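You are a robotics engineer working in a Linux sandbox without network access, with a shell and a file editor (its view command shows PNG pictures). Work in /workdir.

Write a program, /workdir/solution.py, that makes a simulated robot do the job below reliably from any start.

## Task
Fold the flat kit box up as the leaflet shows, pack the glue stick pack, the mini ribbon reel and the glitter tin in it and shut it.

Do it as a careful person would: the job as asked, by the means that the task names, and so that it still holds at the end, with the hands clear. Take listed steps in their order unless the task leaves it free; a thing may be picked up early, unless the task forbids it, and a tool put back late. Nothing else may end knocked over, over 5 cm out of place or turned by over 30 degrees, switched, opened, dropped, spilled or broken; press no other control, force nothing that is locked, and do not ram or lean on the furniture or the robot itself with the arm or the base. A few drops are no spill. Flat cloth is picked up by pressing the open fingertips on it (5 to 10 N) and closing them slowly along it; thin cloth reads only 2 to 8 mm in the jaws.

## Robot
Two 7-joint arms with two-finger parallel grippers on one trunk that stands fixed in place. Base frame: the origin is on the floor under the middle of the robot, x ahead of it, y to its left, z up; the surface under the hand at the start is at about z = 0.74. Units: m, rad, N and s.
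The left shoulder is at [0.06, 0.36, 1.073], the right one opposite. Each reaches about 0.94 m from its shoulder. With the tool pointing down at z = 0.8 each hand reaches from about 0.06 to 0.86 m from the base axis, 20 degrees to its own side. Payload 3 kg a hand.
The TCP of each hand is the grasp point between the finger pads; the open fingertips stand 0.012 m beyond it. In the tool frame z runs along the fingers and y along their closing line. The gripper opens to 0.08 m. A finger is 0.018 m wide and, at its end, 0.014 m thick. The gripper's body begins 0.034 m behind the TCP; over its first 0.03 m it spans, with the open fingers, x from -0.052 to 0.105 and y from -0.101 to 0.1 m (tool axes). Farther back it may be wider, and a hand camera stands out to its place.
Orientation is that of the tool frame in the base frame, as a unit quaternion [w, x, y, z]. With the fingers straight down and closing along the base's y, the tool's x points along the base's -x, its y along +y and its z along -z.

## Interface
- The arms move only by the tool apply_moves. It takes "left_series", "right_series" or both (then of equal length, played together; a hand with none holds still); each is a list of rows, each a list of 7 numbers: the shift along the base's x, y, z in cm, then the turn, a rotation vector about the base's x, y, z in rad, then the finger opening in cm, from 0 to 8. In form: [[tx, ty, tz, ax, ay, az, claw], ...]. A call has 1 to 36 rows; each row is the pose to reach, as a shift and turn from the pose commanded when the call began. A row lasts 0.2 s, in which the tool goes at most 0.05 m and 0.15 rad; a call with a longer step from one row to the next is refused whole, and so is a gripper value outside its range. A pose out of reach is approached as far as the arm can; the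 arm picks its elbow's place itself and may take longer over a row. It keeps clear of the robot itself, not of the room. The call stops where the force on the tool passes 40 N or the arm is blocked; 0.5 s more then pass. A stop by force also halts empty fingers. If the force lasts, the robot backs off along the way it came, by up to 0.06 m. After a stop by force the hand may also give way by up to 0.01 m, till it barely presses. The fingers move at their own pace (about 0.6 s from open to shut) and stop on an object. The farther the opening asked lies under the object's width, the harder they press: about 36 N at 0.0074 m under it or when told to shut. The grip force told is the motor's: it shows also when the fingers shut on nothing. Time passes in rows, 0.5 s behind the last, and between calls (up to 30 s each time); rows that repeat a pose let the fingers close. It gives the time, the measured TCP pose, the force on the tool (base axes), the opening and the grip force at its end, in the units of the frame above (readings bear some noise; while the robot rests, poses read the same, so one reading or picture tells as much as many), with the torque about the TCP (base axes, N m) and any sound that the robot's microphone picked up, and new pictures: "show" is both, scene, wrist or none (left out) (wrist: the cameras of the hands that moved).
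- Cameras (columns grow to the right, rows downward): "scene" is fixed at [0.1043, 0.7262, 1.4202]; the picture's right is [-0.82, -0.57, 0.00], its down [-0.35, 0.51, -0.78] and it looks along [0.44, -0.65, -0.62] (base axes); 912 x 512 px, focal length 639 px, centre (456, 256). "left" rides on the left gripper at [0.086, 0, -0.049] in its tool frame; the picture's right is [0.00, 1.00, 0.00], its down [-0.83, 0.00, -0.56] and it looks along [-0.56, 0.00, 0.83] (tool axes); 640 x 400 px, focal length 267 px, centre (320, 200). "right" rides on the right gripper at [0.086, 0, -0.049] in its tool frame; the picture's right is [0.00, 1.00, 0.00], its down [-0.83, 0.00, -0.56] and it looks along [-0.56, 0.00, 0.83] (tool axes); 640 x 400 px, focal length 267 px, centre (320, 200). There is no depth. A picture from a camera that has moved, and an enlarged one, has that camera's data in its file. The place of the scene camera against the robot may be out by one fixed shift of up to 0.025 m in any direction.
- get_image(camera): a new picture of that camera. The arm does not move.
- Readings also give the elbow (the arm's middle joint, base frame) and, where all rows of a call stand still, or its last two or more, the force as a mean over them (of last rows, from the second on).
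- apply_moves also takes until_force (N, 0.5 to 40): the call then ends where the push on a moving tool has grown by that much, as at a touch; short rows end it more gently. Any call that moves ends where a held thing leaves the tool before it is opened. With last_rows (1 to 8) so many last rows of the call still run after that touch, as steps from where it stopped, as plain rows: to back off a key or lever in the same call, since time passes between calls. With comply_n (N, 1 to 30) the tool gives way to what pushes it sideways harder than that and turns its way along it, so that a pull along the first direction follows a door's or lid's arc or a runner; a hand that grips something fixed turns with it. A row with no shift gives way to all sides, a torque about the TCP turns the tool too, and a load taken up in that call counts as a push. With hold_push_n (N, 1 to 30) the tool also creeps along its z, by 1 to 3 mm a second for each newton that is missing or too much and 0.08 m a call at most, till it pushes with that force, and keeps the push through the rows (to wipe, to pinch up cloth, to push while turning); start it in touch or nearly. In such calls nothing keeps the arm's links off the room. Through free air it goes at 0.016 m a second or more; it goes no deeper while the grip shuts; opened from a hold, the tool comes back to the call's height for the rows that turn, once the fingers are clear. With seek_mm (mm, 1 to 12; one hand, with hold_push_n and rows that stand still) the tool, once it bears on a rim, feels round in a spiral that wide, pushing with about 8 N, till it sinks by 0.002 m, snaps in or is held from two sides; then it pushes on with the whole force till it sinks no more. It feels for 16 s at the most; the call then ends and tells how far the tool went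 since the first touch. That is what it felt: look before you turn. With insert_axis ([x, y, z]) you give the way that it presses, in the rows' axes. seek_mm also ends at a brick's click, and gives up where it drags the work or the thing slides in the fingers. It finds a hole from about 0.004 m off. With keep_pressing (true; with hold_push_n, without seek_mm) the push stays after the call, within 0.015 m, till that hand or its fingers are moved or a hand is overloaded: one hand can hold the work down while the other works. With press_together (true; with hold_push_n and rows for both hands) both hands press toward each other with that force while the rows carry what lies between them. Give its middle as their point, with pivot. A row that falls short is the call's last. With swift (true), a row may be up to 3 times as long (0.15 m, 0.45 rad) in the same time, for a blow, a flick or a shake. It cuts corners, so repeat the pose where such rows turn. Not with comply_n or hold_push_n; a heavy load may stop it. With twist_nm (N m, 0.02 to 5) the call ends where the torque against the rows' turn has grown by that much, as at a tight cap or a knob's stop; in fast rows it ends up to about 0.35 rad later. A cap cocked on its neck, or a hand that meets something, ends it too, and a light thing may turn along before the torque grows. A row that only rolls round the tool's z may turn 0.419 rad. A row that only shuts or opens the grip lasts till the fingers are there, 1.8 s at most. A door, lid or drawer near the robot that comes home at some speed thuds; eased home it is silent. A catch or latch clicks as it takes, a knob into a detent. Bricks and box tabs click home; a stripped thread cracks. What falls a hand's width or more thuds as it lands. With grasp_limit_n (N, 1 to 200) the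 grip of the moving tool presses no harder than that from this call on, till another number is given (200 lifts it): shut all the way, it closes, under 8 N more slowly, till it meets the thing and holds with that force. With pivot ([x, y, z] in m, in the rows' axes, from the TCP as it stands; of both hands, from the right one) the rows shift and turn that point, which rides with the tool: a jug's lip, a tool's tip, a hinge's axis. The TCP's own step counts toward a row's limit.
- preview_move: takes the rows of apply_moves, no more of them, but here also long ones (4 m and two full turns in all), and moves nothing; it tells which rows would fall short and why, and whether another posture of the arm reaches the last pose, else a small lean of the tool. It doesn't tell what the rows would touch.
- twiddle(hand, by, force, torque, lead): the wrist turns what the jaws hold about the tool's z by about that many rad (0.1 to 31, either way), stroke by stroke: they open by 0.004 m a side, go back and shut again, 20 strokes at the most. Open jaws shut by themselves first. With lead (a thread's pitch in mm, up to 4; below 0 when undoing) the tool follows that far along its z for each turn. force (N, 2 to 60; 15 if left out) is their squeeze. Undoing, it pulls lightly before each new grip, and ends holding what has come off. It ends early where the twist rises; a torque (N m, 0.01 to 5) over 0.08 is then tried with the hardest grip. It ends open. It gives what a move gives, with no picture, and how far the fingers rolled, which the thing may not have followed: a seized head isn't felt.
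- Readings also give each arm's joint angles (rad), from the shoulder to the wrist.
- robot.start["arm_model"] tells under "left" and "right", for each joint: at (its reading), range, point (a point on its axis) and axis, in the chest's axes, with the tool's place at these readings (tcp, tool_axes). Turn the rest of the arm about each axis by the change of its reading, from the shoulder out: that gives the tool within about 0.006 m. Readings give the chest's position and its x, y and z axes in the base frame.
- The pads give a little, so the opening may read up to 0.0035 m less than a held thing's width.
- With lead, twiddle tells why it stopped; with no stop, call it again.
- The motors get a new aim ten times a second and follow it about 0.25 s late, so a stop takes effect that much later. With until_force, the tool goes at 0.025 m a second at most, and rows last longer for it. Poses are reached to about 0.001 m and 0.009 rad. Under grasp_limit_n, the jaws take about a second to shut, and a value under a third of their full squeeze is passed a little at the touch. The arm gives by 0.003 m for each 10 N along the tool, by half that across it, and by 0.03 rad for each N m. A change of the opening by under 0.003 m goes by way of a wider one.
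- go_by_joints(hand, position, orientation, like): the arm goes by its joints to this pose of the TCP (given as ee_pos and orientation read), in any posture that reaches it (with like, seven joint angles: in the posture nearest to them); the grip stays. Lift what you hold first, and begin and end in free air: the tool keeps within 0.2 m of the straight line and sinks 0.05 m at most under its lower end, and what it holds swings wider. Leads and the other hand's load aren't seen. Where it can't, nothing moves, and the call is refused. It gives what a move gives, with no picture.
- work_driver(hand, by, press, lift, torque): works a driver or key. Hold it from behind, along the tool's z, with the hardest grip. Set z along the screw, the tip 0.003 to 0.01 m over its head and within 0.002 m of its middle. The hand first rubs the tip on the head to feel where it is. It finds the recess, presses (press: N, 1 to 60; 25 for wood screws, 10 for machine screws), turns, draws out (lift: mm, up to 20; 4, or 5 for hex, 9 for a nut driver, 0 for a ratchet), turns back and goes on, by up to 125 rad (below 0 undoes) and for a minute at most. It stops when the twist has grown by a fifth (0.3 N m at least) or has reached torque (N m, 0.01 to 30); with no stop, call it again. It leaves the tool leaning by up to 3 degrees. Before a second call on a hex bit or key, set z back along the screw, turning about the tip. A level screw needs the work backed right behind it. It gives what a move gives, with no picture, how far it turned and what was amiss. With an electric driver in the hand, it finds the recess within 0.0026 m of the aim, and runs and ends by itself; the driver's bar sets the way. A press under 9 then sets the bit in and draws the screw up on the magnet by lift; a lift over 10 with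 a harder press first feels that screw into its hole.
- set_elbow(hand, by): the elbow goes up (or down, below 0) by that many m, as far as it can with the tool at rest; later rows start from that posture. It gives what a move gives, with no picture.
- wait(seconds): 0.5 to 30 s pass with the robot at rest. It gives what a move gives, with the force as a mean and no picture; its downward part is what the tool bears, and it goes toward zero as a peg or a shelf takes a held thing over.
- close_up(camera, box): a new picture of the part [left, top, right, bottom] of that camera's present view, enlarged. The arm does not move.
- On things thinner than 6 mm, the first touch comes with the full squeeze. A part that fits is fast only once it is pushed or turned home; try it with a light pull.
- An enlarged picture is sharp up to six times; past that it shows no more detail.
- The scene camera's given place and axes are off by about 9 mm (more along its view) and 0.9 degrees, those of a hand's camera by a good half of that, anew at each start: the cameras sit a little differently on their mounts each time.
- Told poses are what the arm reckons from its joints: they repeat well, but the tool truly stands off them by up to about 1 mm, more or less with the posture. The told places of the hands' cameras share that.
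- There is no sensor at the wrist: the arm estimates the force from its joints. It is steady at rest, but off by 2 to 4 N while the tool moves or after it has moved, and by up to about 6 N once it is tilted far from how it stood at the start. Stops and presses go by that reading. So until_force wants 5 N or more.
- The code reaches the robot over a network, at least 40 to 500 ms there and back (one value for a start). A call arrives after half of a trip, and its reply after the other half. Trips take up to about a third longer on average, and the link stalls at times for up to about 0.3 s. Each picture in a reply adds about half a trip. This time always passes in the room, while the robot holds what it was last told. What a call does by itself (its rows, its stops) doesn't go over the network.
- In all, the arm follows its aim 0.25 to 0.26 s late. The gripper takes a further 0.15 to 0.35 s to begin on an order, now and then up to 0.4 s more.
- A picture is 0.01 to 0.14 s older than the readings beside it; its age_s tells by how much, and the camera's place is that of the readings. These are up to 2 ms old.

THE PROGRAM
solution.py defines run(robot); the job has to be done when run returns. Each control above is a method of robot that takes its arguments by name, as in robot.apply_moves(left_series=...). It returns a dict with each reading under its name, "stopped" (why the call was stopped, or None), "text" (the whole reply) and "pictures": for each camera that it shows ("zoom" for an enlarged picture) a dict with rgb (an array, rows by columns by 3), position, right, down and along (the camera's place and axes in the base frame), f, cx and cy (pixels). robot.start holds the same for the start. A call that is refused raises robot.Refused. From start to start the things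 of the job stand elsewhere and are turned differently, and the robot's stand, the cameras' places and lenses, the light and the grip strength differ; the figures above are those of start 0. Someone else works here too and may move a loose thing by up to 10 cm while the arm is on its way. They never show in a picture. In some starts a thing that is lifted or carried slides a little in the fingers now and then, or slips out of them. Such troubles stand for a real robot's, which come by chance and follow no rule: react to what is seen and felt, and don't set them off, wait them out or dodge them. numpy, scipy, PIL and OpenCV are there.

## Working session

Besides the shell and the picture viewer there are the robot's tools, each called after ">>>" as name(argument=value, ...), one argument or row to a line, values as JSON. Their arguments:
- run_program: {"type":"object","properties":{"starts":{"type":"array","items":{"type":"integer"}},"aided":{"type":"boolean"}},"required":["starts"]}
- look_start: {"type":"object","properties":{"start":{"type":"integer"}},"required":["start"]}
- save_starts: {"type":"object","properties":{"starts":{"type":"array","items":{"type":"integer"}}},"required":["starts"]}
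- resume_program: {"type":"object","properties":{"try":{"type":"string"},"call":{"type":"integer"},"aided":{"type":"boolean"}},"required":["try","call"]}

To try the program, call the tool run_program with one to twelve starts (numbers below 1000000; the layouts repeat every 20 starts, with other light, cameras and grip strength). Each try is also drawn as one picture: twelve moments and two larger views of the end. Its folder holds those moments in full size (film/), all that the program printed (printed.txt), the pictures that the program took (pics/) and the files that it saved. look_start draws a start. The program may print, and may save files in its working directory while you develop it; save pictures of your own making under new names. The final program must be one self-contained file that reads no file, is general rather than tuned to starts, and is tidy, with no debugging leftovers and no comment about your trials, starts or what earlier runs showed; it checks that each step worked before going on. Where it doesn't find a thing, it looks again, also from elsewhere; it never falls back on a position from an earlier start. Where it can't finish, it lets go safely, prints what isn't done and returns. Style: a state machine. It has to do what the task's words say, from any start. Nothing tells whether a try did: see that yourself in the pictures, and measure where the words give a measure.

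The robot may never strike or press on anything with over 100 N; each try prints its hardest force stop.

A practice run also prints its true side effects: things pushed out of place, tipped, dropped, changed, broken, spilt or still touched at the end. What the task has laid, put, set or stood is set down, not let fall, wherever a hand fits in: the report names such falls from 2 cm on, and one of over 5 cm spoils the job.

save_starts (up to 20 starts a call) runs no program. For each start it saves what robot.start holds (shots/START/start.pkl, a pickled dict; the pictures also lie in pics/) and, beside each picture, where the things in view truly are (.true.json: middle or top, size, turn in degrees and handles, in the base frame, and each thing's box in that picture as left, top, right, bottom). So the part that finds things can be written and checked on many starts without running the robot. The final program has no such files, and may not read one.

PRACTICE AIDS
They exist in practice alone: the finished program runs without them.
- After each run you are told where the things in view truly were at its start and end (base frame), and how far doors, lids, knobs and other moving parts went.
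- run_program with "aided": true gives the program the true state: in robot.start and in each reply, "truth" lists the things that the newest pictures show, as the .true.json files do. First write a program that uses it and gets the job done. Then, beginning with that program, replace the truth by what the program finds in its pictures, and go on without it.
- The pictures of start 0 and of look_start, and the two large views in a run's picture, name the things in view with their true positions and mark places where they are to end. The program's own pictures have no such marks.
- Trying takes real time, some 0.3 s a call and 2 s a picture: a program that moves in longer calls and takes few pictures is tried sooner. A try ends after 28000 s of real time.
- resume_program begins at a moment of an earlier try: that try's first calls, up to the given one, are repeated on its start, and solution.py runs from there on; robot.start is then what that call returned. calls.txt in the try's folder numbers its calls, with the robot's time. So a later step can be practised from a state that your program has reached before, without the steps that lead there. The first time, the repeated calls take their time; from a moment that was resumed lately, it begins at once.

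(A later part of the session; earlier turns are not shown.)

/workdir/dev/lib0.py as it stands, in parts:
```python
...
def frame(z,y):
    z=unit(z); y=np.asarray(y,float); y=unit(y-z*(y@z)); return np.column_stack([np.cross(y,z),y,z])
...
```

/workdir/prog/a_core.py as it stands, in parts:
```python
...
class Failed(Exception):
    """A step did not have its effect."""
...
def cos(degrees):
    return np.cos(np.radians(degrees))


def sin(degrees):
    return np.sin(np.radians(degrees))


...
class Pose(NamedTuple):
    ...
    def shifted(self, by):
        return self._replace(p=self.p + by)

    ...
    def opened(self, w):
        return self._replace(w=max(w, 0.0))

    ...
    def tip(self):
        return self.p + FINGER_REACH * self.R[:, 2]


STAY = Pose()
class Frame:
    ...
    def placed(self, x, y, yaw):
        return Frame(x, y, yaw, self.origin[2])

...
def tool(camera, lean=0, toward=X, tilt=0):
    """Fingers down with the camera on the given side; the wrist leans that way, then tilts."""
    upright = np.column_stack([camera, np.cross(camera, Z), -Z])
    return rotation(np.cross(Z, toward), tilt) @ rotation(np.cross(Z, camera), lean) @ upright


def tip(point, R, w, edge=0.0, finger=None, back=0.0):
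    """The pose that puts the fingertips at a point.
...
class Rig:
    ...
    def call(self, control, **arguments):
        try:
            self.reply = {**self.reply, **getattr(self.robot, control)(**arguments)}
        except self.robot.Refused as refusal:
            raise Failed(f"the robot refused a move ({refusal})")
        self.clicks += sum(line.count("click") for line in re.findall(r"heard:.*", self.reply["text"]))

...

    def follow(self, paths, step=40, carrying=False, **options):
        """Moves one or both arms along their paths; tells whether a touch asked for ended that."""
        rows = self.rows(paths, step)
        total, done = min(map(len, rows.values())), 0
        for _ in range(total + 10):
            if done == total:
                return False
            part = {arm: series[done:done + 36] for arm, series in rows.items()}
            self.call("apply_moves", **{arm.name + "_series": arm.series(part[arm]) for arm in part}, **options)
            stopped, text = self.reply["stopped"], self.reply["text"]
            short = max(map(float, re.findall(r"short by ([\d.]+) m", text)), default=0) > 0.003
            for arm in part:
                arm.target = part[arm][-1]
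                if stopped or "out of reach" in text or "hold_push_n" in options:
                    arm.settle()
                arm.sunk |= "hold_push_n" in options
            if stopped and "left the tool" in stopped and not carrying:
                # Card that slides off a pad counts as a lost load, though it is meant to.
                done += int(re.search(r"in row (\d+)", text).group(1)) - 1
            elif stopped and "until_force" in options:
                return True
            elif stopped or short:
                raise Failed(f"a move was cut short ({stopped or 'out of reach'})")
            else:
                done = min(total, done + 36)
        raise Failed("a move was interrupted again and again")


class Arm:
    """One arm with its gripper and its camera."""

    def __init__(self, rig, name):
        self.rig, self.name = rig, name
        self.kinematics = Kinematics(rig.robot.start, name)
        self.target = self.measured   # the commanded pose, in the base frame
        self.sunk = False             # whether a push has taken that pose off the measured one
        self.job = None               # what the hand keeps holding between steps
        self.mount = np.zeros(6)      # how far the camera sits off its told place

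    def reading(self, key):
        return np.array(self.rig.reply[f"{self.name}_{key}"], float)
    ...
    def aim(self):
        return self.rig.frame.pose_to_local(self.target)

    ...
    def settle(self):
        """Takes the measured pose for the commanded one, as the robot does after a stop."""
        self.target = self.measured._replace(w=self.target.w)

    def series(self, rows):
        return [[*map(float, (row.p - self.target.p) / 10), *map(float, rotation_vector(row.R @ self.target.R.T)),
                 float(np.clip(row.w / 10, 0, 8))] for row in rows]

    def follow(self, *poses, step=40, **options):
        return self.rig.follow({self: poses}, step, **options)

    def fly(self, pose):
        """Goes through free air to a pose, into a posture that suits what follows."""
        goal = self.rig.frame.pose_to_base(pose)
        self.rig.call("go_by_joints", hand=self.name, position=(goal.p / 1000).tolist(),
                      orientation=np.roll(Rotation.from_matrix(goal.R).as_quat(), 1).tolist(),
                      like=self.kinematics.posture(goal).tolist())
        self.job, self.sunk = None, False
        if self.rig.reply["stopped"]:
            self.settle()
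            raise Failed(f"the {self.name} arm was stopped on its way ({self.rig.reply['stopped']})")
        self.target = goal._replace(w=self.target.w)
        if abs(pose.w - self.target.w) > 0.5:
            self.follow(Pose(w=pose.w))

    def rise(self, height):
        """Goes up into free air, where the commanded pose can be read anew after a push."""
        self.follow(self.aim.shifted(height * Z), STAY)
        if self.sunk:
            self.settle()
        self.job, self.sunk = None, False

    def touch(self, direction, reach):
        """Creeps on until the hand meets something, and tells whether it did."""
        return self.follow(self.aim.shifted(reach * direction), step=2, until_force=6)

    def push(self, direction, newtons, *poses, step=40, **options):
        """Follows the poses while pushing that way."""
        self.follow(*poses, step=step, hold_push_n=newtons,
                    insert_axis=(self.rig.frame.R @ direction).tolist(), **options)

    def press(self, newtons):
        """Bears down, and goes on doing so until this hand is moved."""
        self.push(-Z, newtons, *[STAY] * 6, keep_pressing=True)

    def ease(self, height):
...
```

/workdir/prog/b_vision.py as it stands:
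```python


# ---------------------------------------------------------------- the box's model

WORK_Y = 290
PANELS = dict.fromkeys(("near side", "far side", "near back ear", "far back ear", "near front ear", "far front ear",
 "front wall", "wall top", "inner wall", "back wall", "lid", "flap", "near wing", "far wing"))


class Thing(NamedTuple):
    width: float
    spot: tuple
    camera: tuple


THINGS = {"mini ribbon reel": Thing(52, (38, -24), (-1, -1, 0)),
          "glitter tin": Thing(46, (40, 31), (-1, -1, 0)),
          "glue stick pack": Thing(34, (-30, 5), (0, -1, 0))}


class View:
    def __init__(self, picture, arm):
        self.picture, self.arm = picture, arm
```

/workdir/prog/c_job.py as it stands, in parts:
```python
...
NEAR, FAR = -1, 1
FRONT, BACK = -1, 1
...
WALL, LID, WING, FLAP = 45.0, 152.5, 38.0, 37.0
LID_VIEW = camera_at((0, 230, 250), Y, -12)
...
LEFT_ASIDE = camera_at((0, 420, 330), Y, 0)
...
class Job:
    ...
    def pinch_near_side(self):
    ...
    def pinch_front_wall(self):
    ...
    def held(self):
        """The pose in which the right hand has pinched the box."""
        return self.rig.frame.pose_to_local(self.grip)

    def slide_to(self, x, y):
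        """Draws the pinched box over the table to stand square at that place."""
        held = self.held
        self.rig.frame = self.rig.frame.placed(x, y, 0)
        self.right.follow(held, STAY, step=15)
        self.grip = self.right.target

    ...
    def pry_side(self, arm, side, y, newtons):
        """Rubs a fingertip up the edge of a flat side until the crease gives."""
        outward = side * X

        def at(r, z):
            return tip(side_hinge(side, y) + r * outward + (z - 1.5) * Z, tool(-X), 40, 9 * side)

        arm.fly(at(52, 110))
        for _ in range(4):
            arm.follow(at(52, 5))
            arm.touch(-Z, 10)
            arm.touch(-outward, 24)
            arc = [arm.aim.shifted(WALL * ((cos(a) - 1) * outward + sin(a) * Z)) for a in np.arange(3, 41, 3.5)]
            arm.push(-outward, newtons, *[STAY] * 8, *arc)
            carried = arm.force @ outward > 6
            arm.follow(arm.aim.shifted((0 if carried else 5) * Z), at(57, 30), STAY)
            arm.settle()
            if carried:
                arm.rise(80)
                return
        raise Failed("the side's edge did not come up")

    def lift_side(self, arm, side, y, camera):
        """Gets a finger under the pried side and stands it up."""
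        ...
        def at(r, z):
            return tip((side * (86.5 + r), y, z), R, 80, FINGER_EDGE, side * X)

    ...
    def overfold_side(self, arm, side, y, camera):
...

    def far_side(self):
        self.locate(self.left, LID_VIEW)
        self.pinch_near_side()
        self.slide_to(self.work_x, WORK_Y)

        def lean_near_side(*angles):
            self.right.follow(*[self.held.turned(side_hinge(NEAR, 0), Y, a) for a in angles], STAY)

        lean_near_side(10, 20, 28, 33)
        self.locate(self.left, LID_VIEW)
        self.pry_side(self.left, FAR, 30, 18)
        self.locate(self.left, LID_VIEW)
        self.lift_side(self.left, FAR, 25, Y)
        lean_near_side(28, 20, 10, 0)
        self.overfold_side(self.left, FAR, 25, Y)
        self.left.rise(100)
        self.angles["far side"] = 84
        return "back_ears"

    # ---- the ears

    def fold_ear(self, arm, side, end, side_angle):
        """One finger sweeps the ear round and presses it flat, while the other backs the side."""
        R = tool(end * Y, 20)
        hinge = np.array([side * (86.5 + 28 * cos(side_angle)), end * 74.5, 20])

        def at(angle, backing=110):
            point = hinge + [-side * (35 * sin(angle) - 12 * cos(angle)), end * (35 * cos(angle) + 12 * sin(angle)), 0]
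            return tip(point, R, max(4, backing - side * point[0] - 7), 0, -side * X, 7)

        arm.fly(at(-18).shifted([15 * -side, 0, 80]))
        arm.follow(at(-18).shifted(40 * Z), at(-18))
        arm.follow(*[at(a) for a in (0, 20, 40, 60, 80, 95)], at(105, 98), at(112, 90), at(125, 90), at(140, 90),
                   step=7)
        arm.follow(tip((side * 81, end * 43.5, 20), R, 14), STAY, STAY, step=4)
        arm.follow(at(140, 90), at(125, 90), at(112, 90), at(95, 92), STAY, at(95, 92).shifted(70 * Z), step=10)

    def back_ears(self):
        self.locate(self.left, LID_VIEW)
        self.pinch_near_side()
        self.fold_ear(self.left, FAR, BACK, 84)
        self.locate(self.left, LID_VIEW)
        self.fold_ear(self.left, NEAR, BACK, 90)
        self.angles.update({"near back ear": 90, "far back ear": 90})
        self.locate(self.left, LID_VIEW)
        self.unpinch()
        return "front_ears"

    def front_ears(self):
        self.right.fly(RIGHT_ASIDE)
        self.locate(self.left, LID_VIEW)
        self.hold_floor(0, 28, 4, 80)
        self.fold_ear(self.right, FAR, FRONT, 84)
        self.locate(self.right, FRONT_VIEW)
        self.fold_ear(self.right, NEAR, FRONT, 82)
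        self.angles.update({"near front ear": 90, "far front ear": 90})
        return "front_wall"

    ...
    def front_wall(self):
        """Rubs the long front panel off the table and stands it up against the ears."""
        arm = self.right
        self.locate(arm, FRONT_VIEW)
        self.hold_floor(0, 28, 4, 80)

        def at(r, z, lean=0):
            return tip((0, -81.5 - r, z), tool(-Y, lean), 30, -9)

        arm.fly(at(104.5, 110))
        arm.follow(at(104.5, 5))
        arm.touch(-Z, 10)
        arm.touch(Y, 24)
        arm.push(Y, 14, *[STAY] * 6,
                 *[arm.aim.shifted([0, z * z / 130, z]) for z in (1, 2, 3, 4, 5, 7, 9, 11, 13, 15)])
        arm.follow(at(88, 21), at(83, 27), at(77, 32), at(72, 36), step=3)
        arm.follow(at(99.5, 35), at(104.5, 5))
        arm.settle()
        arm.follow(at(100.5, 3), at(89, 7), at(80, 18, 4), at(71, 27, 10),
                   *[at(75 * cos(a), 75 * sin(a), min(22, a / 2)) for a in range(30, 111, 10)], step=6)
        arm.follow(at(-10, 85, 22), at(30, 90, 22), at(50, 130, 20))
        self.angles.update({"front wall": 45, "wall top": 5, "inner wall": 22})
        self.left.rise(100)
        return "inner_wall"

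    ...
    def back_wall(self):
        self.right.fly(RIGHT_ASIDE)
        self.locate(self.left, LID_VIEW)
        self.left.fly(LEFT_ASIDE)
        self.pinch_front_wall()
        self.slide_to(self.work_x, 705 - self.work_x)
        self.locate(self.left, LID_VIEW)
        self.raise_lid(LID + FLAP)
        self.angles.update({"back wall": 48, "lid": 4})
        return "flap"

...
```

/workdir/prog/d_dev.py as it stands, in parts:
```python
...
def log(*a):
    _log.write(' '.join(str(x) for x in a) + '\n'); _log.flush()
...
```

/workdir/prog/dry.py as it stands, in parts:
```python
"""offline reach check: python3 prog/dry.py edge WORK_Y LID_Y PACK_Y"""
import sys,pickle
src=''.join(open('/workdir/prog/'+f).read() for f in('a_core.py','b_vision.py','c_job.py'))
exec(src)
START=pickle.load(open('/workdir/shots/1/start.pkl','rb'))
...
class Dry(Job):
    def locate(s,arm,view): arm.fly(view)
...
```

```bash
cd /workdir; python3 - <<'EOF'
s=open('prog/a_core.py').read()
a=s.index('    def follow(self, paths'); b=s.index('class Arm:')
s=s[:a]+'''    def follow(self, paths, step=40, carrying=False, **options):
        """Moves one or both arms along their paths; tells whether a touch asked for ended that."""
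        rows = self.rows(paths, step)
        total, done, jolts = min(map(len, rows.values())), 0, 0
        for _ in range(total + 10):
            if done == total:
                return False
            part = {arm: series[done:done + 36] for arm, series in rows.items()}
            self.call("apply_moves", **{arm.name + "_series": arm.series(part[arm]) for arm in part}, **options)
            stopped, text = self.reply["stopped"] or "", self.reply["text"]
            short = max(map(float, re.findall(r"short by ([\\d.]+) m", text)), default=0) > 0.003
            for arm in part:
                arm.target, arm.bearing = part[arm][-1], 0
                arm.sunk |= "hold_push_n" in options
                if stopped or "out of reach" in text or "hold_push_n" in options:
                    arm.settle()
            row = int((re.findall(r"in row (\\d+)", stopped) or [1])[0])
            if "passed its limit" in stopped:
                jolts += 1
                self.renew_presses()
            if "left the tool" in stopped and not carrying:
                done += row - 1   # card that slides off a pad counts as a lost load, though it is meant to
            elif stopped and "until_force" in options:
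                return True
            elif "passed its limit" in stopped and "hold_push_n" in options and jolts < 3:
                done += row - 1   # the first touch of hard things gives a short jolt
            elif stopped or short:
                raise Failed(f"a move was cut short ({stopped.split(';')[0] or 'out of reach'})")
            else:
                done = min(total, done + 36)
        raise Failed("a move was interrupted again and again")

    def renew_presses(self):
        """A stop by force ends the other hand's press too."""
        for arm in (self.left, self.right):
            if arm.bearing:
                arm.settle()
                arm.press(arm.bearing)


'''+s[b:]
s=s.replace('''        self.job = None               # what''','''        self.bearing = 0              # the force with which it keeps pressing down
        self.job = None               # what''')
s=s.replace('''        self.job, self.sunk = None, False
        if self.rig.reply["stopped"]:''','''        self.job, self.sunk, self.bearing = None, False, 0
        if self.rig.reply["stopped"]:''')
s=s.replace('''        """Follows the poses while pushing that way."""
        self.follow(*poses, step=step, hold_push_n=newtons,
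                    insert_axis=(self.rig.frame.R @ direction).tolist(), **options)
''','''        """Leans gently on what the hand touches, then follows the poses while pushing that way."""
        axis = (self.rig.frame.R @ direction).tolist()
        self.follow(STAY, STAY, STAY, hold_push_n=5, insert_axis=axis)
        self.follow(*[self.aim.shifted(shift) for shift in shifts], hold_push_n=newtons, insert_axis=axis, **options)
''').replace("def push(self, direction, newtons, *poses, step=40, **options):","def push(self, direction, newtons, shifts, **options):").replace("then follows the poses while","then goes through the shifts while")
s=s.replace('''        self.push(-Z, newtons, *[STAY] * 6, keep_pressing=True)
''','''        self.push(-Z, newtons, np.zeros((5, 3)), keep_pressing=True)
        self.bearing = newtons
''')
open('prog/a_core.py','w').write(s)
s=open('prog/c_job.py').read()
s=s.replace('''            arc = [arm.aim.shifted(WALL * ((cos(a) - 1) * outward + sin(a) * Z)) for a in np.arange(3, 41, 3.5)]
            arm.push(-outward, newtons, *[STAY] * 8, *arc)
''','''            arm.push(-outward, newtons,
                     [WALL * ((cos(a) - 1) * outward + sin(a) * Z) for a in (*[0] * 6, *np.arange(3, 41, 3.5))])
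            log('  pry', arm.force, arm.aim.tip)
''')
s=s.replace('''        arm.push(Y, 14, *[STAY] * 6,
                 *[arm.aim.shifted([0, z * z / 130, z]) for z in (1, 2, 3, 4, 5, 7, 9, 11, 13, 15)])
''','''        arm.push(Y, 14, [(0, z * z / 130, z) for z in (*[0] * 5, 1, 2, 3, 4, 5, 7, 9, 11, 13, 15)])
''')
a=s.index('    def far_side'); b=s.index('    # ---- the ears')
s=s[:a]+'''    def brace(self):
        """One finger bears on the floor, and the other backs the foot of the near side."""
        if self.right.job == "brace":
            return
        self.pinch_near_side()
        foot = tip((-88.3, -64, 3), tool(-Y), 45, 0, -X)
        self.right.follow(self.held.opened(20), foot.shifted(18 * Z), foot.shifted(5 * Z), step=15)
        if not self.right.touch(-Z, 10):
            raise Failed("the floor is not under the finger")
        self.right.press(18)
        self.right.job = "brace"

    def far_side(self):
        self.locate(self.left, LID_VIEW)
        self.pinch_near_side()
        self.slide_to(self.work_x, WORK_Y)
        self.brace()
        self.locate(self.left, LID_VIEW)
        self.pry_side(self.left, FAR, 45, 20)
        self.locate(self.left, LID_VIEW)
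        self.lift_side(self.left, FAR, 50, Y)
        self.overfold_side(self.left, FAR, 50, Y)
        self.left.rise(100)
        self.right.rise(12)
        self.right.job = "at side"
        self.angles["far side"] = 84
        return "back_ears"

'''+s[b:]
s=s.replace('''        held = self.held
        self.rig.frame = self.rig.frame.placed(x, y, 0)
''','''        held = self.held
        self.rig.frame = self.rig.frame.placed(x, y, 0)
        self.left.fly(LEFT_ASIDE)
''')
s=s.replace('''        self.left.fly(LEFT_ASIDE)
        self.pinch_front_wall()
        self.slide_to''','''        self.pinch_front_wall()
        self.slide_to''')
s=s.replace('''        arm.fly(at(-18).shifted([15 * -side, 0, 80]))
        arm.follow(at(-18).shifted(40 * Z), at(-18))
        arm.follow(*[at(a) for a in (0, 20,''','''        arm.fly(at(-32).shifted([15 * -side, 0, 80]))
        arm.follow(at(-32).shifted(40 * Z), at(-32))
        arm.follow(*[at(a) for a in (-16, 0, 20,''')
s=s.replace("self.fold_ear(self.left, FAR, BACK, 84)","self.fold_ear(self.left, FAR, BACK, 80)").replace("self.fold_ear(self.right, FAR, FRONT, 84)","self.fold_ear(self.right, FAR, FRONT, 80)").replace("NEAR, FRONT, 82)","NEAR, FRONT, 80)")
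open('prog/c_job.py','w').write(s)
s=open('prog/dry.py').read()
s=s.replace("exec(src)","log=lambda *a:0\nexec(src)")
open('prog/dry.py','w').write(s)
EOF
python3 prog/dry.py done 1 14 8; prog/mk
```

```text
Traceback (most recent call last):
  File "/workdir/prog/dry.py", line 52, in <module>
    while st not in('done',sys.argv[1]): f.state=st; st=getattr(j,st)()
                                                        ~~~~~~~~~~~~~^^
  File "<string>", line 610, in back_ears
  File "<string>", line 451, in pinch_near_side
Failed: the near side is not between the fingers
```

>>> run_program(
  starts=[8,3,14,4,1],
  aided=true,
)

```text
start 8: the program ran to its end; ended at 369 s after 180 calls; force stops 0; side effects: kit box right back ear is still touched; kit box left back ear is still touched; picture: runs/071_start8/film.png
truly, at the start (base frame, m): flat kit box middle [0.389, 0.14, 0.741], turned -34.0 degrees; glue stick pack middle [0.549, -0.263, 0.752], turned 130.0 degrees; flat kit box inside top [0.39, 0.141, 0.743], turned -34.0 degrees; mini ribbon reel middle [0.439, -0.368, 0.753], turned 141.0 degrees; glitter tin middle [0.474, -0.287, 0.753], turned 116.0 degrees; flat kit box right front ear middle [0.42, -0.009, 0.741], turned to -0.0 degrees (shut 90.0, open 0.0); flat kit box front wall middle [0.331, 0.054, 0.741], turned to -0.0 degrees (shut 90.0, open 0.0); flat kit box right side middle [0.48, 0.079, 0.741], turned to 0.0 degrees (shut 90.0, open 0.0); flat kit box wall top middle [0.316, 0.032, 0.741], turned to -0.0 degrees (shut 90.0, open 0.0); flat kit box inner wall middle [0.302, 0.011, 0.741], turned to -0.0 degrees (shut 90.0, open 0.0); order tray middle [0.488, -0.307, 0.746], turned 126.0 degrees; flat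 kit box right back ear middle [0.538, 0.165, 0.741], turned to 0.0 degrees (shut 90.0, open 0.0); flat kit box back wall middle [0.448, 0.226, 0.741], turned to -0.0 degrees (shut 90.0, open 0.0); flat kit box left front ear middle [0.239, 0.113, 0.741], turned to -0.0 degrees (shut 90.0, open 0.0); flat kit box left side middle [0.299, 0.201, 0.741], turned to 0.0 degrees (shut 90.0, open 0.0); flat kit box left back ear middle [0.357, 0.287, 0.741], turned to 0.0 degrees (shut 90.0, open 0.0)
truly, at the end (base frame, m): flat kit box middle [0.445, 0.299, 0.741], turned 6.0 degrees; flat kit box inside top [0.445, 0.3, 0.743], turned 6.0 degrees; mini ribbon reel middle [0.439, -0.368, 0.753], turned 141.0 degrees; glitter tin middle [0.474, -0.287, 0.753], turned 116.0 degrees; flat kit box back wall middle [0.434, 0.402, 0.741], turned to 0.2 degrees (shut 90.0, open 0.0); flat kit box left back ear middle [0.377, 0.37, 0.763], turned to 88.8 degrees (shut 90.0, open 0.0); flat kit box right back ear middle [0.497, 0.383, 0.763], turned to 89.1 degrees (shut 90.0, open 0.0); flat kit box inner wall middle [0.456, 0.201, 0.791], turned to 70.7 degrees (shut 90.0, open 0.0); flat kit box wall top middle [0.458, 0.183, 0.775], turned to 32.2 degrees (shut 90.0, open 0.0); flat kit box front wall middle [0.456, 0.201, 0.757], turned to 42.0 degrees (shut 90.0, open 0.0); flat kit box right front ear middle [0.511, 0.226, 0.763], turned to 88.6 degrees (shut 90.0, open 0.0); flat kit box left front ear middle [0.396, 0.219, 0.763], turned to 99.2 degrees (shut 90.0, open 0.0); flat kit box left side middle [0.36, 0.289, 0.764], turned to 92.0 degrees (shut 90.0, open 0.0); flat kit box right side middle [0.531, 0.308, 0.764], turned to 91.2 degrees (shut 90.0, open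 0.0); flat kit box lid middle [0.423, 0.501, 0.742], turned to -0.2 degrees (shut 90.0, open 0.0); flat kit box left lid wing middle [0.324, 0.493, 0.742], turned to 0.9 degrees (shut 90.0, open 0.0)
truly, parts that move: flat kit box right front ear turns from 90 (shut) to 0 (open) degrees: -0 at the start, -22.1 to 165.7 on the way, 88.6 at the end; flat kit box front wall turns from 90 (shut) to 0 (open) degrees: -0 at the start, -0.1 to 90.7 on the way, 42 at the end; flat kit box right side turns from 90 (shut) to 0 (open) degrees: 0 at the start, 0 to 145.1 on the way, 91.2 at the end; flat kit box wall top turns from 90 (shut) to 0 (open) degrees: -0 at the start, -0 to 58.3 on the way, 32.2 at the end; flat kit box inner wall turns from 90 (shut) to 0 (open) degrees: -0 at the start, -0 to 121.5 on the way, 70.7 at the end; flat kit box right back ear turns from 90 (shut) to 0 (open) degrees: 0 at the start, -22.1 to 166.2 on the way, 89.1 at the end; flat kit box back wall turns from 90 (shut) to 0 (open) degrees: -0 at the start, -0 to 0.7 on the way, 0.2 at the end; flat kit box left front ear turns from 90 (shut) to 0 (open) degrees: -0 at the start, -24.5 to 165.4 on the way, 99.2 at the end

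start 3: the program ran to its end; ended at 161 s after 89 calls; force stops 0; side effects: kit box left side is still touched; picture: runs/071_start3/film.png
truly, at the start (base frame, m): flat kit box middle [0.448, 0.187, 0.741], turned 24.0 degrees; glue stick pack middle [0.555, -0.166, 0.752], turned 68.0 degrees; flat kit box inside top [0.448, 0.188, 0.743], turned 24.0 degrees; mini ribbon reel middle [0.412, -0.117, 0.753], turned 79.0 degrees; glitter tin middle [0.499, -0.11, 0.753], turned 54.0 degrees; purple t-shirt middle [0.782, -0.155, 0.776], its own corners (two of the hem, then the upper outer ends) [[0.782, -0.075, 0.742], [0.793, -0.147, 0.742], [0.69, -0.202, 0.741], [0.865, -0.1, 0.741]], the middle of its top edge [0.769, -0.237, 0.745], 19% lying open; order tray middle [0.488, -0.133, 0.746], turned 64.0 degrees; flat kit box right side middle [0.548, 0.231, 0.741], turned to 0.0 degrees (shut 90.0, open 0.0); flat kit box right back ear middle [0.506, 0.326, 0.741], turned to 0.0 degrees (shut 90.0, open 0.0); flat kit box back wall middle [0.406, 0.282, 0.741], turned to -0.0 degrees (shut 90.0, open 0.0); box leaflet middle [0.786, 0.303, 0.873], turned -74.0 degrees; flat kit box right front ear middle [0.591, 0.133, 0.741], turned to -0.0 degrees (shut 90.0, open 0.0); flat kit box inner wall middle [0.511, 0.044, 0.741], turned to -0.0 degrees (shut 90.0, open 0.0); flat kit box front wall middle [0.491, 0.091, 0.741], turned to -0.0 degrees (shut 90.0, open 0.0); flat kit box right lid wing middle [0.456, 0.415, 0.741], turned to 0.0 degrees (shut 90.0, open 0.0); flat kit box wall top middle [0.501, 0.068, 0.741], turned to -0.0 degrees (shut 90.0, open 0.0)
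truly, at the end (base frame, m): flat kit box middle [0.442, 0.298, 0.742], turned 7.0 degrees; flat kit box inside top [0.442, 0.299, 0.743], turned 7.0 degrees; flat kit box left side middle [0.356, 0.288, 0.764], turned to 89.6 degrees (shut 90.0, open 0.0); flat kit box left front ear middle [0.361, 0.182, 0.764], turned to -15.4 degrees (shut 90.0, open 0.0); flat kit box front wall middle [0.454, 0.194, 0.742], turned to 0.2 degrees (shut 90.0, open 0.0); flat kit box left back ear middle [0.338, 0.389, 0.764], turned to -15.5 degrees (shut 90.0, open 0.0); flat kit box wall top middle [0.457, 0.168, 0.742], turned to 0.0 degrees (shut 90.0, open 0.0); flat kit box inner wall middle [0.46, 0.143, 0.742], turned to -0.0 degrees (shut 90.0, open 0.0); flat kit box back wall middle [0.43, 0.401, 0.742], turned to -0.0 degrees (shut 90.0, open 0.0); flat kit box right side middle [0.534, 0.308, 0.763], turned to 75.3 degrees (shut 90.0, open 0.0); flat kit box right back ear middle [0.5, 0.383, 0.77], turned to 89.6 degrees (shut 90.0, open 0.0); flat kit box lid middle [0.419, 0.5, 0.742], turned to -0.0 degrees (shut 90.0, open 0.0); flat kit box right front ear middle [0.55, 0.203, 0.762], turned to -8.8 degrees (shut 90.0, open 0.0); flat kit box right lid wing middle [0.517, 0.514, 0.742], turned to 0.0 degrees (shut 90.0, open 0.0); flat kit box left lid wing middle [0.32, 0.491, 0.742], turned to 1.1 degrees (shut 90.0, open 0.0); flat kit box lid flap middle [0.408, 0.593, 0.742], turned to 0.0 degrees (shut 90.0, open 0.0)
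truly, parts that move: flat kit box right side turns from 90 (shut) to 0 (open) degrees: 0 at the start, 0 to 145.1 on the way, 75.3 at the end; flat kit box right back ear turns from 90 (shut) to 0 (open) degrees: 0 at the start, -22 to 167.1 on the way, 89.6 at the end; flat kit box back wall turns from 90 (shut) to 0 (open) degrees: -0 at the start, -0 to 0.2 on the way, -0 at the end; flat kit box right front ear turns from 90 (shut) to 0 (open) degrees: -0 at the start, -22.1 to 0.1 on the way, -8.8 at the end; flat kit box inner wall turns from 90 (shut) to 0 (open) degrees: -0 at the start, -0 to -0 on the way, -0 at the end; flat kit box front wall turns from 90 (shut) to 0 (open) degrees: -0 at the start, -0 to 0.3 on the way, 0.2 at the end; flat kit box right lid wing turns from 90 (shut) to 0 (open) degrees: 0 at the start, 0 to 0 on the way, 0 at the end; flat kit box wall top turns from 90 (shut) to 0 (open) degrees: -0 at the start, -0 to -0 on the way, 0 at the end

start 14: the program ran to its end; ended at 290 s after 148 calls; force stops 1, the hardest at 40 N; side effects: none; picture: runs/071_start14/film.png
truly, at the start (base frame, m): flat kit box middle [0.627, 0.156, 0.741], turned 0.0 degrees; glue stick pack middle [0.674, -0.179, 0.752], turned 70.0 degrees; flat kit box inside top [0.627, 0.158, 0.743], turned 0.0 degrees; mini ribbon reel middle [0.529, -0.135, 0.753], turned 81.0 degrees; glitter tin middle [0.616, -0.125, 0.753], turned 56.0 degrees; flat kit box back wall middle [0.626, 0.26, 0.741], turned to -0.0 degrees (shut 90.0, open 0.0); flat kit box right back ear middle [0.735, 0.26, 0.741], turned to 0.0 degrees (shut 90.0, open 0.0); flat kit box right side middle [0.736, 0.157, 0.741], turned to 0.0 degrees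 (shut 90.0, open 0.0); flat kit box lid middle [0.625, 0.359, 0.741], turned to 0.0 degrees (shut 90.0, open 0.0); flat kit box left back ear middle [0.517, 0.259, 0.741], turned to 0.0 degrees (shut 90.0, open 0.0); flat kit box right lid wing middle [0.725, 0.363, 0.741], turned to 0.0 degrees (shut 90.0, open 0.0); flat kit box left side middle [0.517, 0.155, 0.741], turned to 0.0 degrees (shut 90.0, open 0.0); flat kit box front wall middle [0.627, 0.052, 0.741], turned to -0.0 degrees (shut 90.0, open 0.0); flat kit box right front ear middle [0.736, 0.05, 0.741], turned to -0.0 degrees (shut 90.0, open 0.0); order tray middle [0.605, -0.148, 0.746], turned 66.0 degrees; flat kit box left lid wing middle [0.526, 0.362, 0.741], turned to 0.0 degrees (shut 90.0, open 0.0)
truly, at the end (base frame, m): flat kit box middle [0.477, 0.241, 0.741], turned -8.0 degrees; glue stick pack middle [0.674, -0.179, 0.752], turned 70.0 degrees; flat kit box inside top [0.477, 0.243, 0.743], turned -8.0 degrees; mini ribbon reel middle [0.529, -0.135, 0.753], turned 81.0 degrees; glitter tin middle [0.616, -0.125, 0.753], turned 56.0 degrees; flat kit box back wall middle [0.491, 0.344, 0.742], turned to 0.1 degrees (shut 90.0, open 0.0); flat kit box right back ear middle [0.578, 0.331, 0.764], turned to 9.8 degrees (shut 90.0, open 0.0); flat kit box left back ear middle [0.397, 0.356, 0.763], turned to -9.1 degrees (shut 90.0, open 0.0); flat kit box left side middle [0.387, 0.253, 0.764], turned to 79.0 degrees (shut 90.0, open 0.0); flat kit box right side middle [0.569, 0.229, 0.763], turned to 73.6 degrees (shut 90.0, open 0.0); flat kit box lid middle [0.504, 0.442, 0.742], turned to -0.1 degrees (shut 90.0, open 0.0); flat kit box right lid wing middle [0.603, 0.432,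 0.742], turned to 0.1 degrees (shut 90.0, open 0.0); flat kit box left lid wing middle [0.406, 0.459, 0.742], turned to 0.0 degrees (shut 90.0, open 0.0); flat kit box left front ear middle [0.404, 0.172, 0.769], turned to 90.0 degrees (shut 90.0, open 0.0); flat kit box right front ear middle [0.531, 0.154, 0.771], turned to 89.2 degrees (shut 90.0, open 0.0); flat kit box inner wall middle [0.46, 0.116, 0.799], turned to 16.4 degrees (shut 90.0, open 0.0)
truly, parts that move: flat kit box back wall turns from 90 (shut) to 0 (open) degrees: -0 at the start, -0 to 0.2 on the way, 0.1 at the end; flat kit box right back ear turns from 90 (shut) to 0 (open) degrees: 0 at the start, -13.5 to 21.4 on the way, 9.8 at the end; flat kit box right side turns from 90 (shut) to 0 (open) degrees: 0 at the start, 0 to 141.5 on the way, 73.6 at the end; flat kit box lid turns from 90 (shut) to 0 (open) degrees: 0 at the start, -0.2 to 0 on the way, -0.1 at the end; flat kit box left back ear turns from 90 (shut) to 0 (open) degrees: 0 at the start, -28.9 to 0.1 on the way, -9.1 at the end; flat kit box right lid wing turns from 90 (shut) to 0 (open) degrees: 0 at the start, 0 to 0.1 on the way, 0.1 at the end; flat kit box left side turns from 90 (shut) to 0 (open) degrees: 0 at the start, 0 to 147.7 on the way, 79 at the end; flat kit box front wall turns from 90 (shut) to 0 (open) degrees: -0 at the start, -0.1 to 92 on the way, 43.7 at the end

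start 4: the program ran to its end; ended at 193 s after 102 calls; force stops 3, the hardest at 40 N; side effects: kit box left side is still touched; picture: runs/071_start4/film.png
truly, at the start (base frame, m): flat kit box middle [0.465, 0.021, 0.741], turned 2.0 degrees; glue stick pack middle [0.405, -0.395, 0.752], turned -7.0 degrees; flat kit box inside top [0.465, 0.023, 0.743], turned 2.0 degrees; mini ribbon reel middle [0.413, -0.244, 0.753], turned 4.0 degrees; glitter tin middle [0.443, -0.326, 0.753], turned -21.0 degrees; order tray middle [0.419, -0.321, 0.746], turned -11.0 degrees; flat kit box back wall middle [0.462, 0.125, 0.741], turned to -0.0 degrees (shut 90.0, open 0.0); flat kit box right back ear middle [0.571, 0.128, 0.741], turned to 0.0 degrees (shut 90.0, open 0.0); flat kit box right side middle [0.574, 0.025, 0.741], turned to 0.0 degrees (shut 90.0, open 0.0); purple t-shirt middle [0.782, -0.355, 0.776], its own corners (two of the hem, then the upper outer ends) [[0.783, -0.275, 0.742], [0.793, -0.347, 0.742], [0.69, -0.402, 0.741], [0.865, -0.3, 0.741]], the middle of its top edge [0.769, -0.437, 0.745], 19% lying open; flat kit box left back ear middle [0.353, 0.121, 0.741], turned to 0.0 degrees (shut 90.0, open 0.0); flat kit box left side middle [0.356, 0.017, 0.741], turned to 0.0 degrees (shut 90.0, open 0.0); box leaflet middle [0.721, -0.016, 0.873], turned -103.0 degrees; flat kit box lid middle [0.459, 0.224, 0.741], turned to 0.0 degrees (shut 90.0, open 0.0); flat kit box front wall middle [0.469, -0.083, 0.741], turned to -0.0 degrees (shut 90.0, open 0.0); flat kit box right lid wing middle [0.558, 0.23, 0.741], turned to 0.0 degrees (shut 90.0, open 0.0)
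truly, at the end (base frame, m): flat kit box middle [0.441, 0.301, 0.742], turned 7.0 degrees; glue stick pack middle [0.405, -0.395, 0.752], turned -7.0 degrees; flat kit box inside top [0.441, 0.303, 0.743], turned 7.0 degrees; mini ribbon reel middle [0.413, -0.244, 0.753], turned 4.0 degrees; glitter tin middle [0.443, -0.326, 0.753], turned -21.0 degrees; flat kit box left side middle [0.355, 0.29, 0.764], turned to 89.7 degrees (shut 90.0, open 0.0); flat kit box left front ear middle [0.359, 0.185, 0.764], turned to -19.0 degrees (shut 90.0, open 0.0); flat kit box front wall middle [0.454, 0.198, 0.742], turned to 0.5 degrees (shut 90.0, open 0.0); flat kit box left back ear middle [0.334, 0.391, 0.764], turned to -18.9 degrees (shut 90.0, open 0.0); flat kit box wall top middle [0.457, 0.172, 0.742], turned to -0.0 degrees (shut 90.0, open 0.0); flat kit box inner wall middle [0.46, 0.147, 0.742], turned to -0.0 degrees (shut 90.0, open 0.0); flat kit box back wall middle [0.428, 0.405, 0.742], turned to -0.0 degrees (shut 90.0, open 0.0); flat kit box right side middle [0.533, 0.312, 0.763], turned to 75.1 degrees (shut 90.0, open 0.0); flat kit box right back ear middle [0.499, 0.386, 0.77], turned to 91.5 degrees (shut 90.0, open 0.0); flat kit box lid middle [0.416, 0.503, 0.742], turned to 0.0 degrees (shut 90.0, open 0.0); flat kit box right front ear middle [0.55, 0.207, 0.762], turned to -8.1 degrees (shut 90.0, open 0.0)
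truly, parts that move: flat kit box back wall turns from 90 (shut) to 0 (open) degrees: -0 at the start, -0.3 to 0.2 on the way, -0 at the end; flat kit box right back ear turns from 90 (shut) to 0 (open) degrees: 0 at the start, -20 to 169.7 on the way, 91.5 at the end; flat kit box right side turns from 90 (shut) to 0 (open) degrees: 0 at the start, 0 to 144.3 on the way, 75.1 at the end; flat kit box left back ear turns from 90 (shut) to 0 (open) degrees: 0 at the start, -33.2 to 0.1 on the way, -18.9 at the end; flat kit box left side turns from 90 (shut) to 0 (open) degrees: 0 at the start, 0 to 148.9 on the way, 89.7 at the end; flat kit box lid turns from 90 (shut) to 0 (open) degrees: 0 at the start, -0.1 to 0 on the way, 0 at the end; flat kit box front wall turns from 90 (shut) to 0 (open) degrees: -0 at the start, -0 to 0.6 on the way, 0.5 at the end; flat kit box right lid wing turns from 90 (shut) to 0 (open) degrees: 0 at the start, 0 to 0.1 on the way, 0.1 at the end

start 1: the program ran to its end; ended at 354 s after 178 calls; force stops 0; side effects: kit box right back ear is still touched; kit box left back ear is still touched; picture: runs/071_start1/film.png
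truly, at the start (base frame, m): flat kit box middle [0.463, 0.198, 0.741], turned -1.0 degrees; glue stick pack middle [0.617, -0.156, 0.752], turned 163.0 degrees; flat kit box inside top [0.463, 0.2, 0.743], turned -1.0 degrees; mini ribbon reel middle [0.581, -0.303, 0.753], turned 174.0 degrees; glitter tin middle [0.567, -0.217, 0.753], turned 149.0 degrees; box leaflet middle [0.797, 0.219, 0.873], turned -96.0 degrees; order tray middle [0.59, -0.226, 0.746], turned 159.0 degrees; flat kit box right side middle [0.572, 0.197, 0.741], turned to 0.0 degrees (shut 90.0, open 0.0); flat kit box right back ear middle [0.572, 0.301, 0.741], turned to 0.0 degrees (shut 90.0, open 0.0); flat kit box right front ear middle [0.57, 0.091, 0.741], turned to -0.0 degrees (shut 90.0, open 0.0); flat kit box back wall middle [0.464, 0.303, 0.741], turned to -0.0 degrees (shut 90.0, open 0.0); flat kit box front wall middle [0.461, 0.094, 0.741], turned to -0.0 degrees (shut 90.0, open 0.0); flat kit box right lid wing middle [0.564, 0.404, 0.741], turned to 0.0 degrees (shut 90.0, open 0.0); flat kit box wall top middle [0.461, 0.068, 0.741], turned to -0.0 degrees (shut 90.0, open 0.0); flat kit box inner wall middle [0.461, 0.043, 0.741], turned to -0.0 degrees (shut 90.0, open 0.0); purple t-shirt middle [0.832, -0.255, 0.776], its own corners (two of the hem, then the upper outer ends) [[0.832, -0.175, 0.742], [0.843, -0.248, 0.742], [0.74, -0.302, 0.741], [0.915, -0.2, 0.741]], the middle of its top edge [0.819, -0.337, 0.745], 19% lying open
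truly, at the end (base frame, m): flat kit box middle [0.443, 0.298, 0.741], turned 5.0 degrees; flat kit box inside top [0.443, 0.299, 0.743], turned 5.0 degrees; flat kit box back wall middle [0.433, 0.401, 0.741], turned to 0.2 degrees (shut 90.0, open 0.0); flat kit box left back ear middle [0.376, 0.37, 0.763], turned to 89.1 degrees (shut 90.0, open 0.0); flat kit box right back ear middle [0.497, 0.38, 0.764], turned to 92.6 degrees (shut 90.0, open 0.0); flat kit box inner wall middle [0.452, 0.205, 0.792], turned to 62.3 degrees (shut 90.0, open 0.0); flat kit box wall top middle [0.454, 0.185, 0.778], turned to 42.5 degrees (shut 90.0, open 0.0); flat kit box front wall middle [0.452, 0.201, 0.758], turned to 46.6 degrees (shut 90.0, open 0.0); flat kit box right front ear middle [0.508, 0.225, 0.764], turned to 90.8 degrees (shut 90.0, open 0.0); flat kit box left front ear middle [0.393, 0.214, 0.763], turned to 89.6 degrees (shut 90.0, open 0.0); flat kit box left side middle [0.358, 0.29, 0.764], turned to 92.0 degrees (shut 90.0, open 0.0); flat kit box right side middle [0.529, 0.306, 0.764], turned to 90.2 degrees (shut 90.0, open 0.0); flat kit box lid middle [0.424, 0.5, 0.742], turned to -0.1 degrees (shut 90.0, open 0.0); flat kit box left lid wing middle [0.325, 0.494, 0.742], turned to 0.8 degrees (shut 90.0, open 0.0); flat kit box right lid wing middle [0.523, 0.512, 0.742], turned to 0.0 degrees (shut 90.0, open 0.0); flat kit box lid flap middle [0.415, 0.594, 0.742], turned to 0.0 degrees (shut 90.0, open 0.0)
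truly, parts that move: flat kit box right side turns from 90 (shut) to 0 (open) degrees: 0 at the start, 0 to 145.9 on the way, 90.2 at the end; flat kit box right back ear turns from 90 (shut) to 0 (open) degrees: 0 at the start, -24.3 to 169.3 on the way, 92.6 at the end; flat kit box right front ear turns from 90 (shut) to 0 (open) degrees: -0 at the start, -24.3 to 167.5 on the way, 90.8 at the end; flat kit box back wall turns from 90 (shut) to 0 (open) degrees: -0 at the start, -0 to 0.2 on the way, 0.2 at the end; flat kit box front wall turns from 90 (shut) to 0 (open) degrees: -0 at the start, -0.1 to 90.8 on the way, 46.6 at the end; flat kit box right lid wing turns from 90 (shut) to 0 (open) degrees: 0 at the start, 0 to 0 on the way, 0 at the end; flat kit box wall top turns from 90 (shut) to 0 (open) degrees: -0 at the start, -0 to 70.5 on the way, 42.5 at the end; flat kit box inner wall turns from 90 (shut) to 0 (open) degrees: -0 at the start, -0 to 109.6 on the way, 62.3 at the end
```

```bash
cd /workdir; dev/L 5
```

```text
=== /workdir/runs/071_start1/

survey 0 t=0
blank [462.5 198.4 740. ] -0.5086097092816881 edge 276
calibrate 4 t=4 | cal drift [0. 0.1] -0.0
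near_side 14 t=20 | pry [-0.4 -0. 0.4] [-119.9 -35.4 28.6] | pry [-8.2 -0.3 0.6] [-120.6 -34.8 29.5] | loc 38 r drift [4.6 1.1] 0.6 t0 L=20
far_side 45 t=83 | loc 48 l drift [-0.6 0.9] 0.2 t0 L=90 lf=-15 lb=-15 | loc 56 l drift [7.4 -0.7] 1.2 t0 L=77 lf=-15 lb=-15 | pry [0.7 0.2 -0.2] [113.3 44.5 28.6] | pry [7.5 3.4 4.6] [105.6 46.3 31. ] | loc 74 l drift [-8.2 4.2] 4.3 t0 L=77 R=30 lf=-15 lb=-15
back_ears 81 t=153 | loc 83 l drift [-0.3 -0.5] 0.8 t0 L=77 R=76 lf=-15 rf=-11 lb=-15 rb=-11 | loc 93 l drift [-0.2 4.2] -0.2 t0 L=90 R=76 lf=-15 rf=-10 lb=-15 | loc 102 l drift [-0.1 0. ] 0.1 t0 L=90 R=76 lf=-14 rf=-10 lb=88
front_ears 104 t=208 | loc 108 l drift [-0. 0.1] 0.1 t0 lf=-14 lb=88 lw=1 | loc 122 r drift [-0.1 -1.2] -0.5 t0 L=77 R=76 lf=-14 lb=88
front_wall 128 t=258 | loc 131 r drift [0.1 0.1] 0.2 t0 L=78 R=76 lf=88 lb=88
inner_wall 143 t=290 | loc 147 l drift [0.1 2.5] -0.2 t0 lf=88 lb=88 F=43 T=4 I=20 lw=1
lock_tabs 166 t=336 | short 177 right hand out of reach, approached as far as the arm can: row 3 (row 3: the arm would meet the other arm; short by 0.019 m and 0.0 rad)
FAILED 177 Failed('a move was cut short (out of reach)') w 56.300000000000004 0.0
END L=92 R=90 F=47 T=42 I=62 lw=1
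=== /workdir/runs/071_start3/

survey 0 t=0
blank [448.1 186.8 740. ] 23.95996772036566 edge 252
calibrate 4 t=4 | cal drift [0. -0.] -0.0
near_side 14 t=19 | pry [-12.1 -0.6 4.3] [-126.9 -35. 26.9] | loc 32 r drift [3.1 -0.1] 0.5 t0 L=10
far_side 39 t=66 | loc 42 l drift [-0.1 0.2] 0.2 t0 L=90 lf=-16 lb=-16 | loc 50 l drift [6.7 -1.4] 1.5 t0 L=77 lf=-16 lb=-16 | pry [1. -0.6 -1.5] [100.8 45.2 27.5] | pry [12.3 4.8 5.6] [113.7 47.3 31.4] | loc 68 l drift [-7.5 4.6] 3.8 t0 L=76 R=21 lf=-16 lb=-16
back_ears 75 t=134 | loc 77 l drift [-1. 0.6] 1.0 t0 L=76 R=75 lf=-16 rf=-9 lb=-16 rb=-9 | loc 87 l drift [-0.2 4.4] 0.3 t0 L=90 R=75 lf=-15 rf=-9 lb=-16
FAILED 88 Failed('the robot refused a move (it found no way there; nothing moved)') w 80.0 2.2
END L=90 R=75 lf=-15 rf=-9 lb=-16 lw=1
=== /workdir/runs/071_start4/

survey 0 t=0
blank [465.4 21.1 740. ] 1.9427174446447764 edge 248
calibrate 4 t=4 | cal drift [0. -0.1] 0.0
near_side 14 t=24 | stop 30 stopped in row 3 (right hand): the force on the tool passed its limit at 40 N (the reading | pry [-0.9 0.6 -0.7] [-115.9 -35.8 28.5] | pry [-8.5 1.6 0.8] [-122.2 -35. 28.1] | loc 45 r drift [5.3 0.6] 0.7 t0 L=17
far_side 52 t=94 | loc 55 l drift [-0.8 -0.5] 0.0 t0 L=90 lf=-19 lb=-19 | loc 63 l drift [6. 0.7] 1.3 t0 L=77 lf=-19 lb=-19 | pry [1.3 1. -1.1] [103.5 44.7 27.2] | pry [12.6 5.8 3.2] [115.1 47.7 31.1] | loc 81 l drift [-7.7 4.5] 4.1 t0 L=77 R=19 lf=-19 lb=-19
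back_ears 88 t=165 | loc 90 l drift [-1.1 0.4] 1.5 t0 L=77 R=75 lf=-19 rf=-8 lb=-19 rb=-8 | loc 100 l drift [-0.1 5.8] 0.2 t0 L=90 R=75 lf=-19 rf=-8 lb=-19
FAILED 101 Failed('the robot refused a move (it found no way there; nothing moved)') w 79.8 2.2
END L=90 R=75 lf=-19 rf=-8 lb=-19
=== /workdir/runs/071_start8/

survey 0 t=0
blank [389.3 140.1 740. ] -34.02526147629444 edge 212
calibrate 4 t=4 | cal drift [0. 0.2] -0.0
near_side 14 t=23 | pry [-3.3 1.3 -0.4] [-119.4 -34.9 27.3] | pry [-9.8 -0.3 2. ] [-122.5 -34.8 29. ] | loc 38 r drift [3.1 0.2] 0.6 t0 L=21
far_side 45 t=90 | loc 48 l drift [0.3 0.7] 0.0 t0 L=90 lf=-11 lb=-11 | loc 56 l drift [8.1 -2.6] 1.3 t0 L=76 lf=-11 lb=-11 | pry [1.3 -1. 0.4] [101.3 45.1 27.7] | pry [12.2 4.8 4.4] [113.6 47.8 32. ] | loc 74 l drift [-8.9 4.9] 4.4 t0 L=76 R=21 lf=-11 lb=-11
back_ears 81 t=163 | loc 83 l drift [0.6 0.5] 1.1 t0 L=76 R=76 lf=-11 rf=-10 lb=-11 rb=-10 | loc 93 l drift [0.7 4.2] -0.2 t0 L=90 R=76 lf=-10 rf=-9 lb=-10 | loc 102 l drift [0. 0.] 0.0 t0 L=90 R=76 lf=-10 rf=-9 lb=87
front_ears 104 t=218 | loc 108 l drift [-0.1 0.1] -0.0 t0 lf=-10 lb=87 lw=1 | loc 122 r drift [0.2 -0.1] -0.1 t0 L=76 R=76 lf=-10 lb=87
front_wall 128 t=267 | loc 131 r drift [0.2 -0. ] 0.1 t0 L=77 R=76 lf=87 rf=88 lb=87
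inner_wall 143 t=300 | loc 147 l drift [0.7 2.2] 0.2 t0 lf=87 lb=87 F=42 T=6 I=21 lw=1 | stop 161 stopped in row 2 (right hand): the held thing left the tool; the commanded pose is now the | stop 162 stopped in row 1 (right hand): the held thing left the tool; the commanded pose is now the
lock_tabs 168 t=350 | short 179 right hand out of reach, approached as far as the arm can: row 3 (row 3: the arm would meet the other arm; short by 0.019 m and 0.0 rad)
FAILED 179 Failed('a move was cut short (out of reach)') w 55.7 0.0
END L=92 R=91 lf=99 F=42 T=32 I=71 lw=1
=== /workdir/runs/071_start14/

survey 0 t=0
blank [626.7 156.1 740. ] 0.49847328176381617 edge 388
calibrate 4 t=4 | cal drift [-0.2 -0. ] -0.2
near_side 14 t=19 | pry [-12.5 -3.6 4. ] [-122.9 -33.7 28.3] | loc 32 r drift [6.2 1.2] 1.0 t0 L=11
far_side 39 t=66 | loc 42 l drift [0.1 -0. ] 0.1 t0 L=90 lf=-13 lb=-13 | loc 50 l drift [7. -1.3] 1.3 t0 L=76 lf=-13 lb=-13 | pry [-1.4 1.2 0.4] [92.3 44.5 28. ] | pry [10. 6. 4.5] [113.1 47.4 31.8] | loc 70 l drift [-7.8 7.2] 4.2 t0 L=76 R=21 lf=-13 lb=-13
back_ears 77 t=141 | loc 79 l drift [-3. 0.7] 3.1 t0 L=76 R=73 lf=-13 rf=-2 lb=-13 rb=-2 | stop 84 stopped in row 20 (right hand): the held thing left the tool; the commanded pose is now th | loc 90 l drift [-56.3 -22.9] -5.2 t0 L=79 R=73 lf=-14 rf=-3 lb=-14 rb=10 | short 95 left hand out of reach, approached as far as the arm can: row 2 (row 2: the arm would meet the other arm; short by 0.003 m and 0.0 rad) | loc 99 l drift [43.3 -27.4] -11.4 t0 L=77 R=73 lf=-14 lb=-9 rb=10
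front_ears 101 t=194 | loc 105 l drift [-11.2 -2.9] 0.2 t0 lf=-14 lb=-9 rb=10 | loc 119 r drift [0.3 -0.2] -0.1 t0 L=69 R=74 lf=-13 lb=-9 rb=10
front_wall 125 t=246 | loc 128 r drift [0.7 -0.1] 0.1 t0 L=79 R=74 lb=-9 rb=10
inner_wall 140 t=275 | loc 144 l drift [0.5 2.8] 0.1 t0 lb=-9 rb=10 F=44 T=9 I=16
FAILED 147 Failed('the back ears are not under the fingers') w 79.69999999999999 79.9
END L=79 R=74 lb=-9 rb=10 I=16
```

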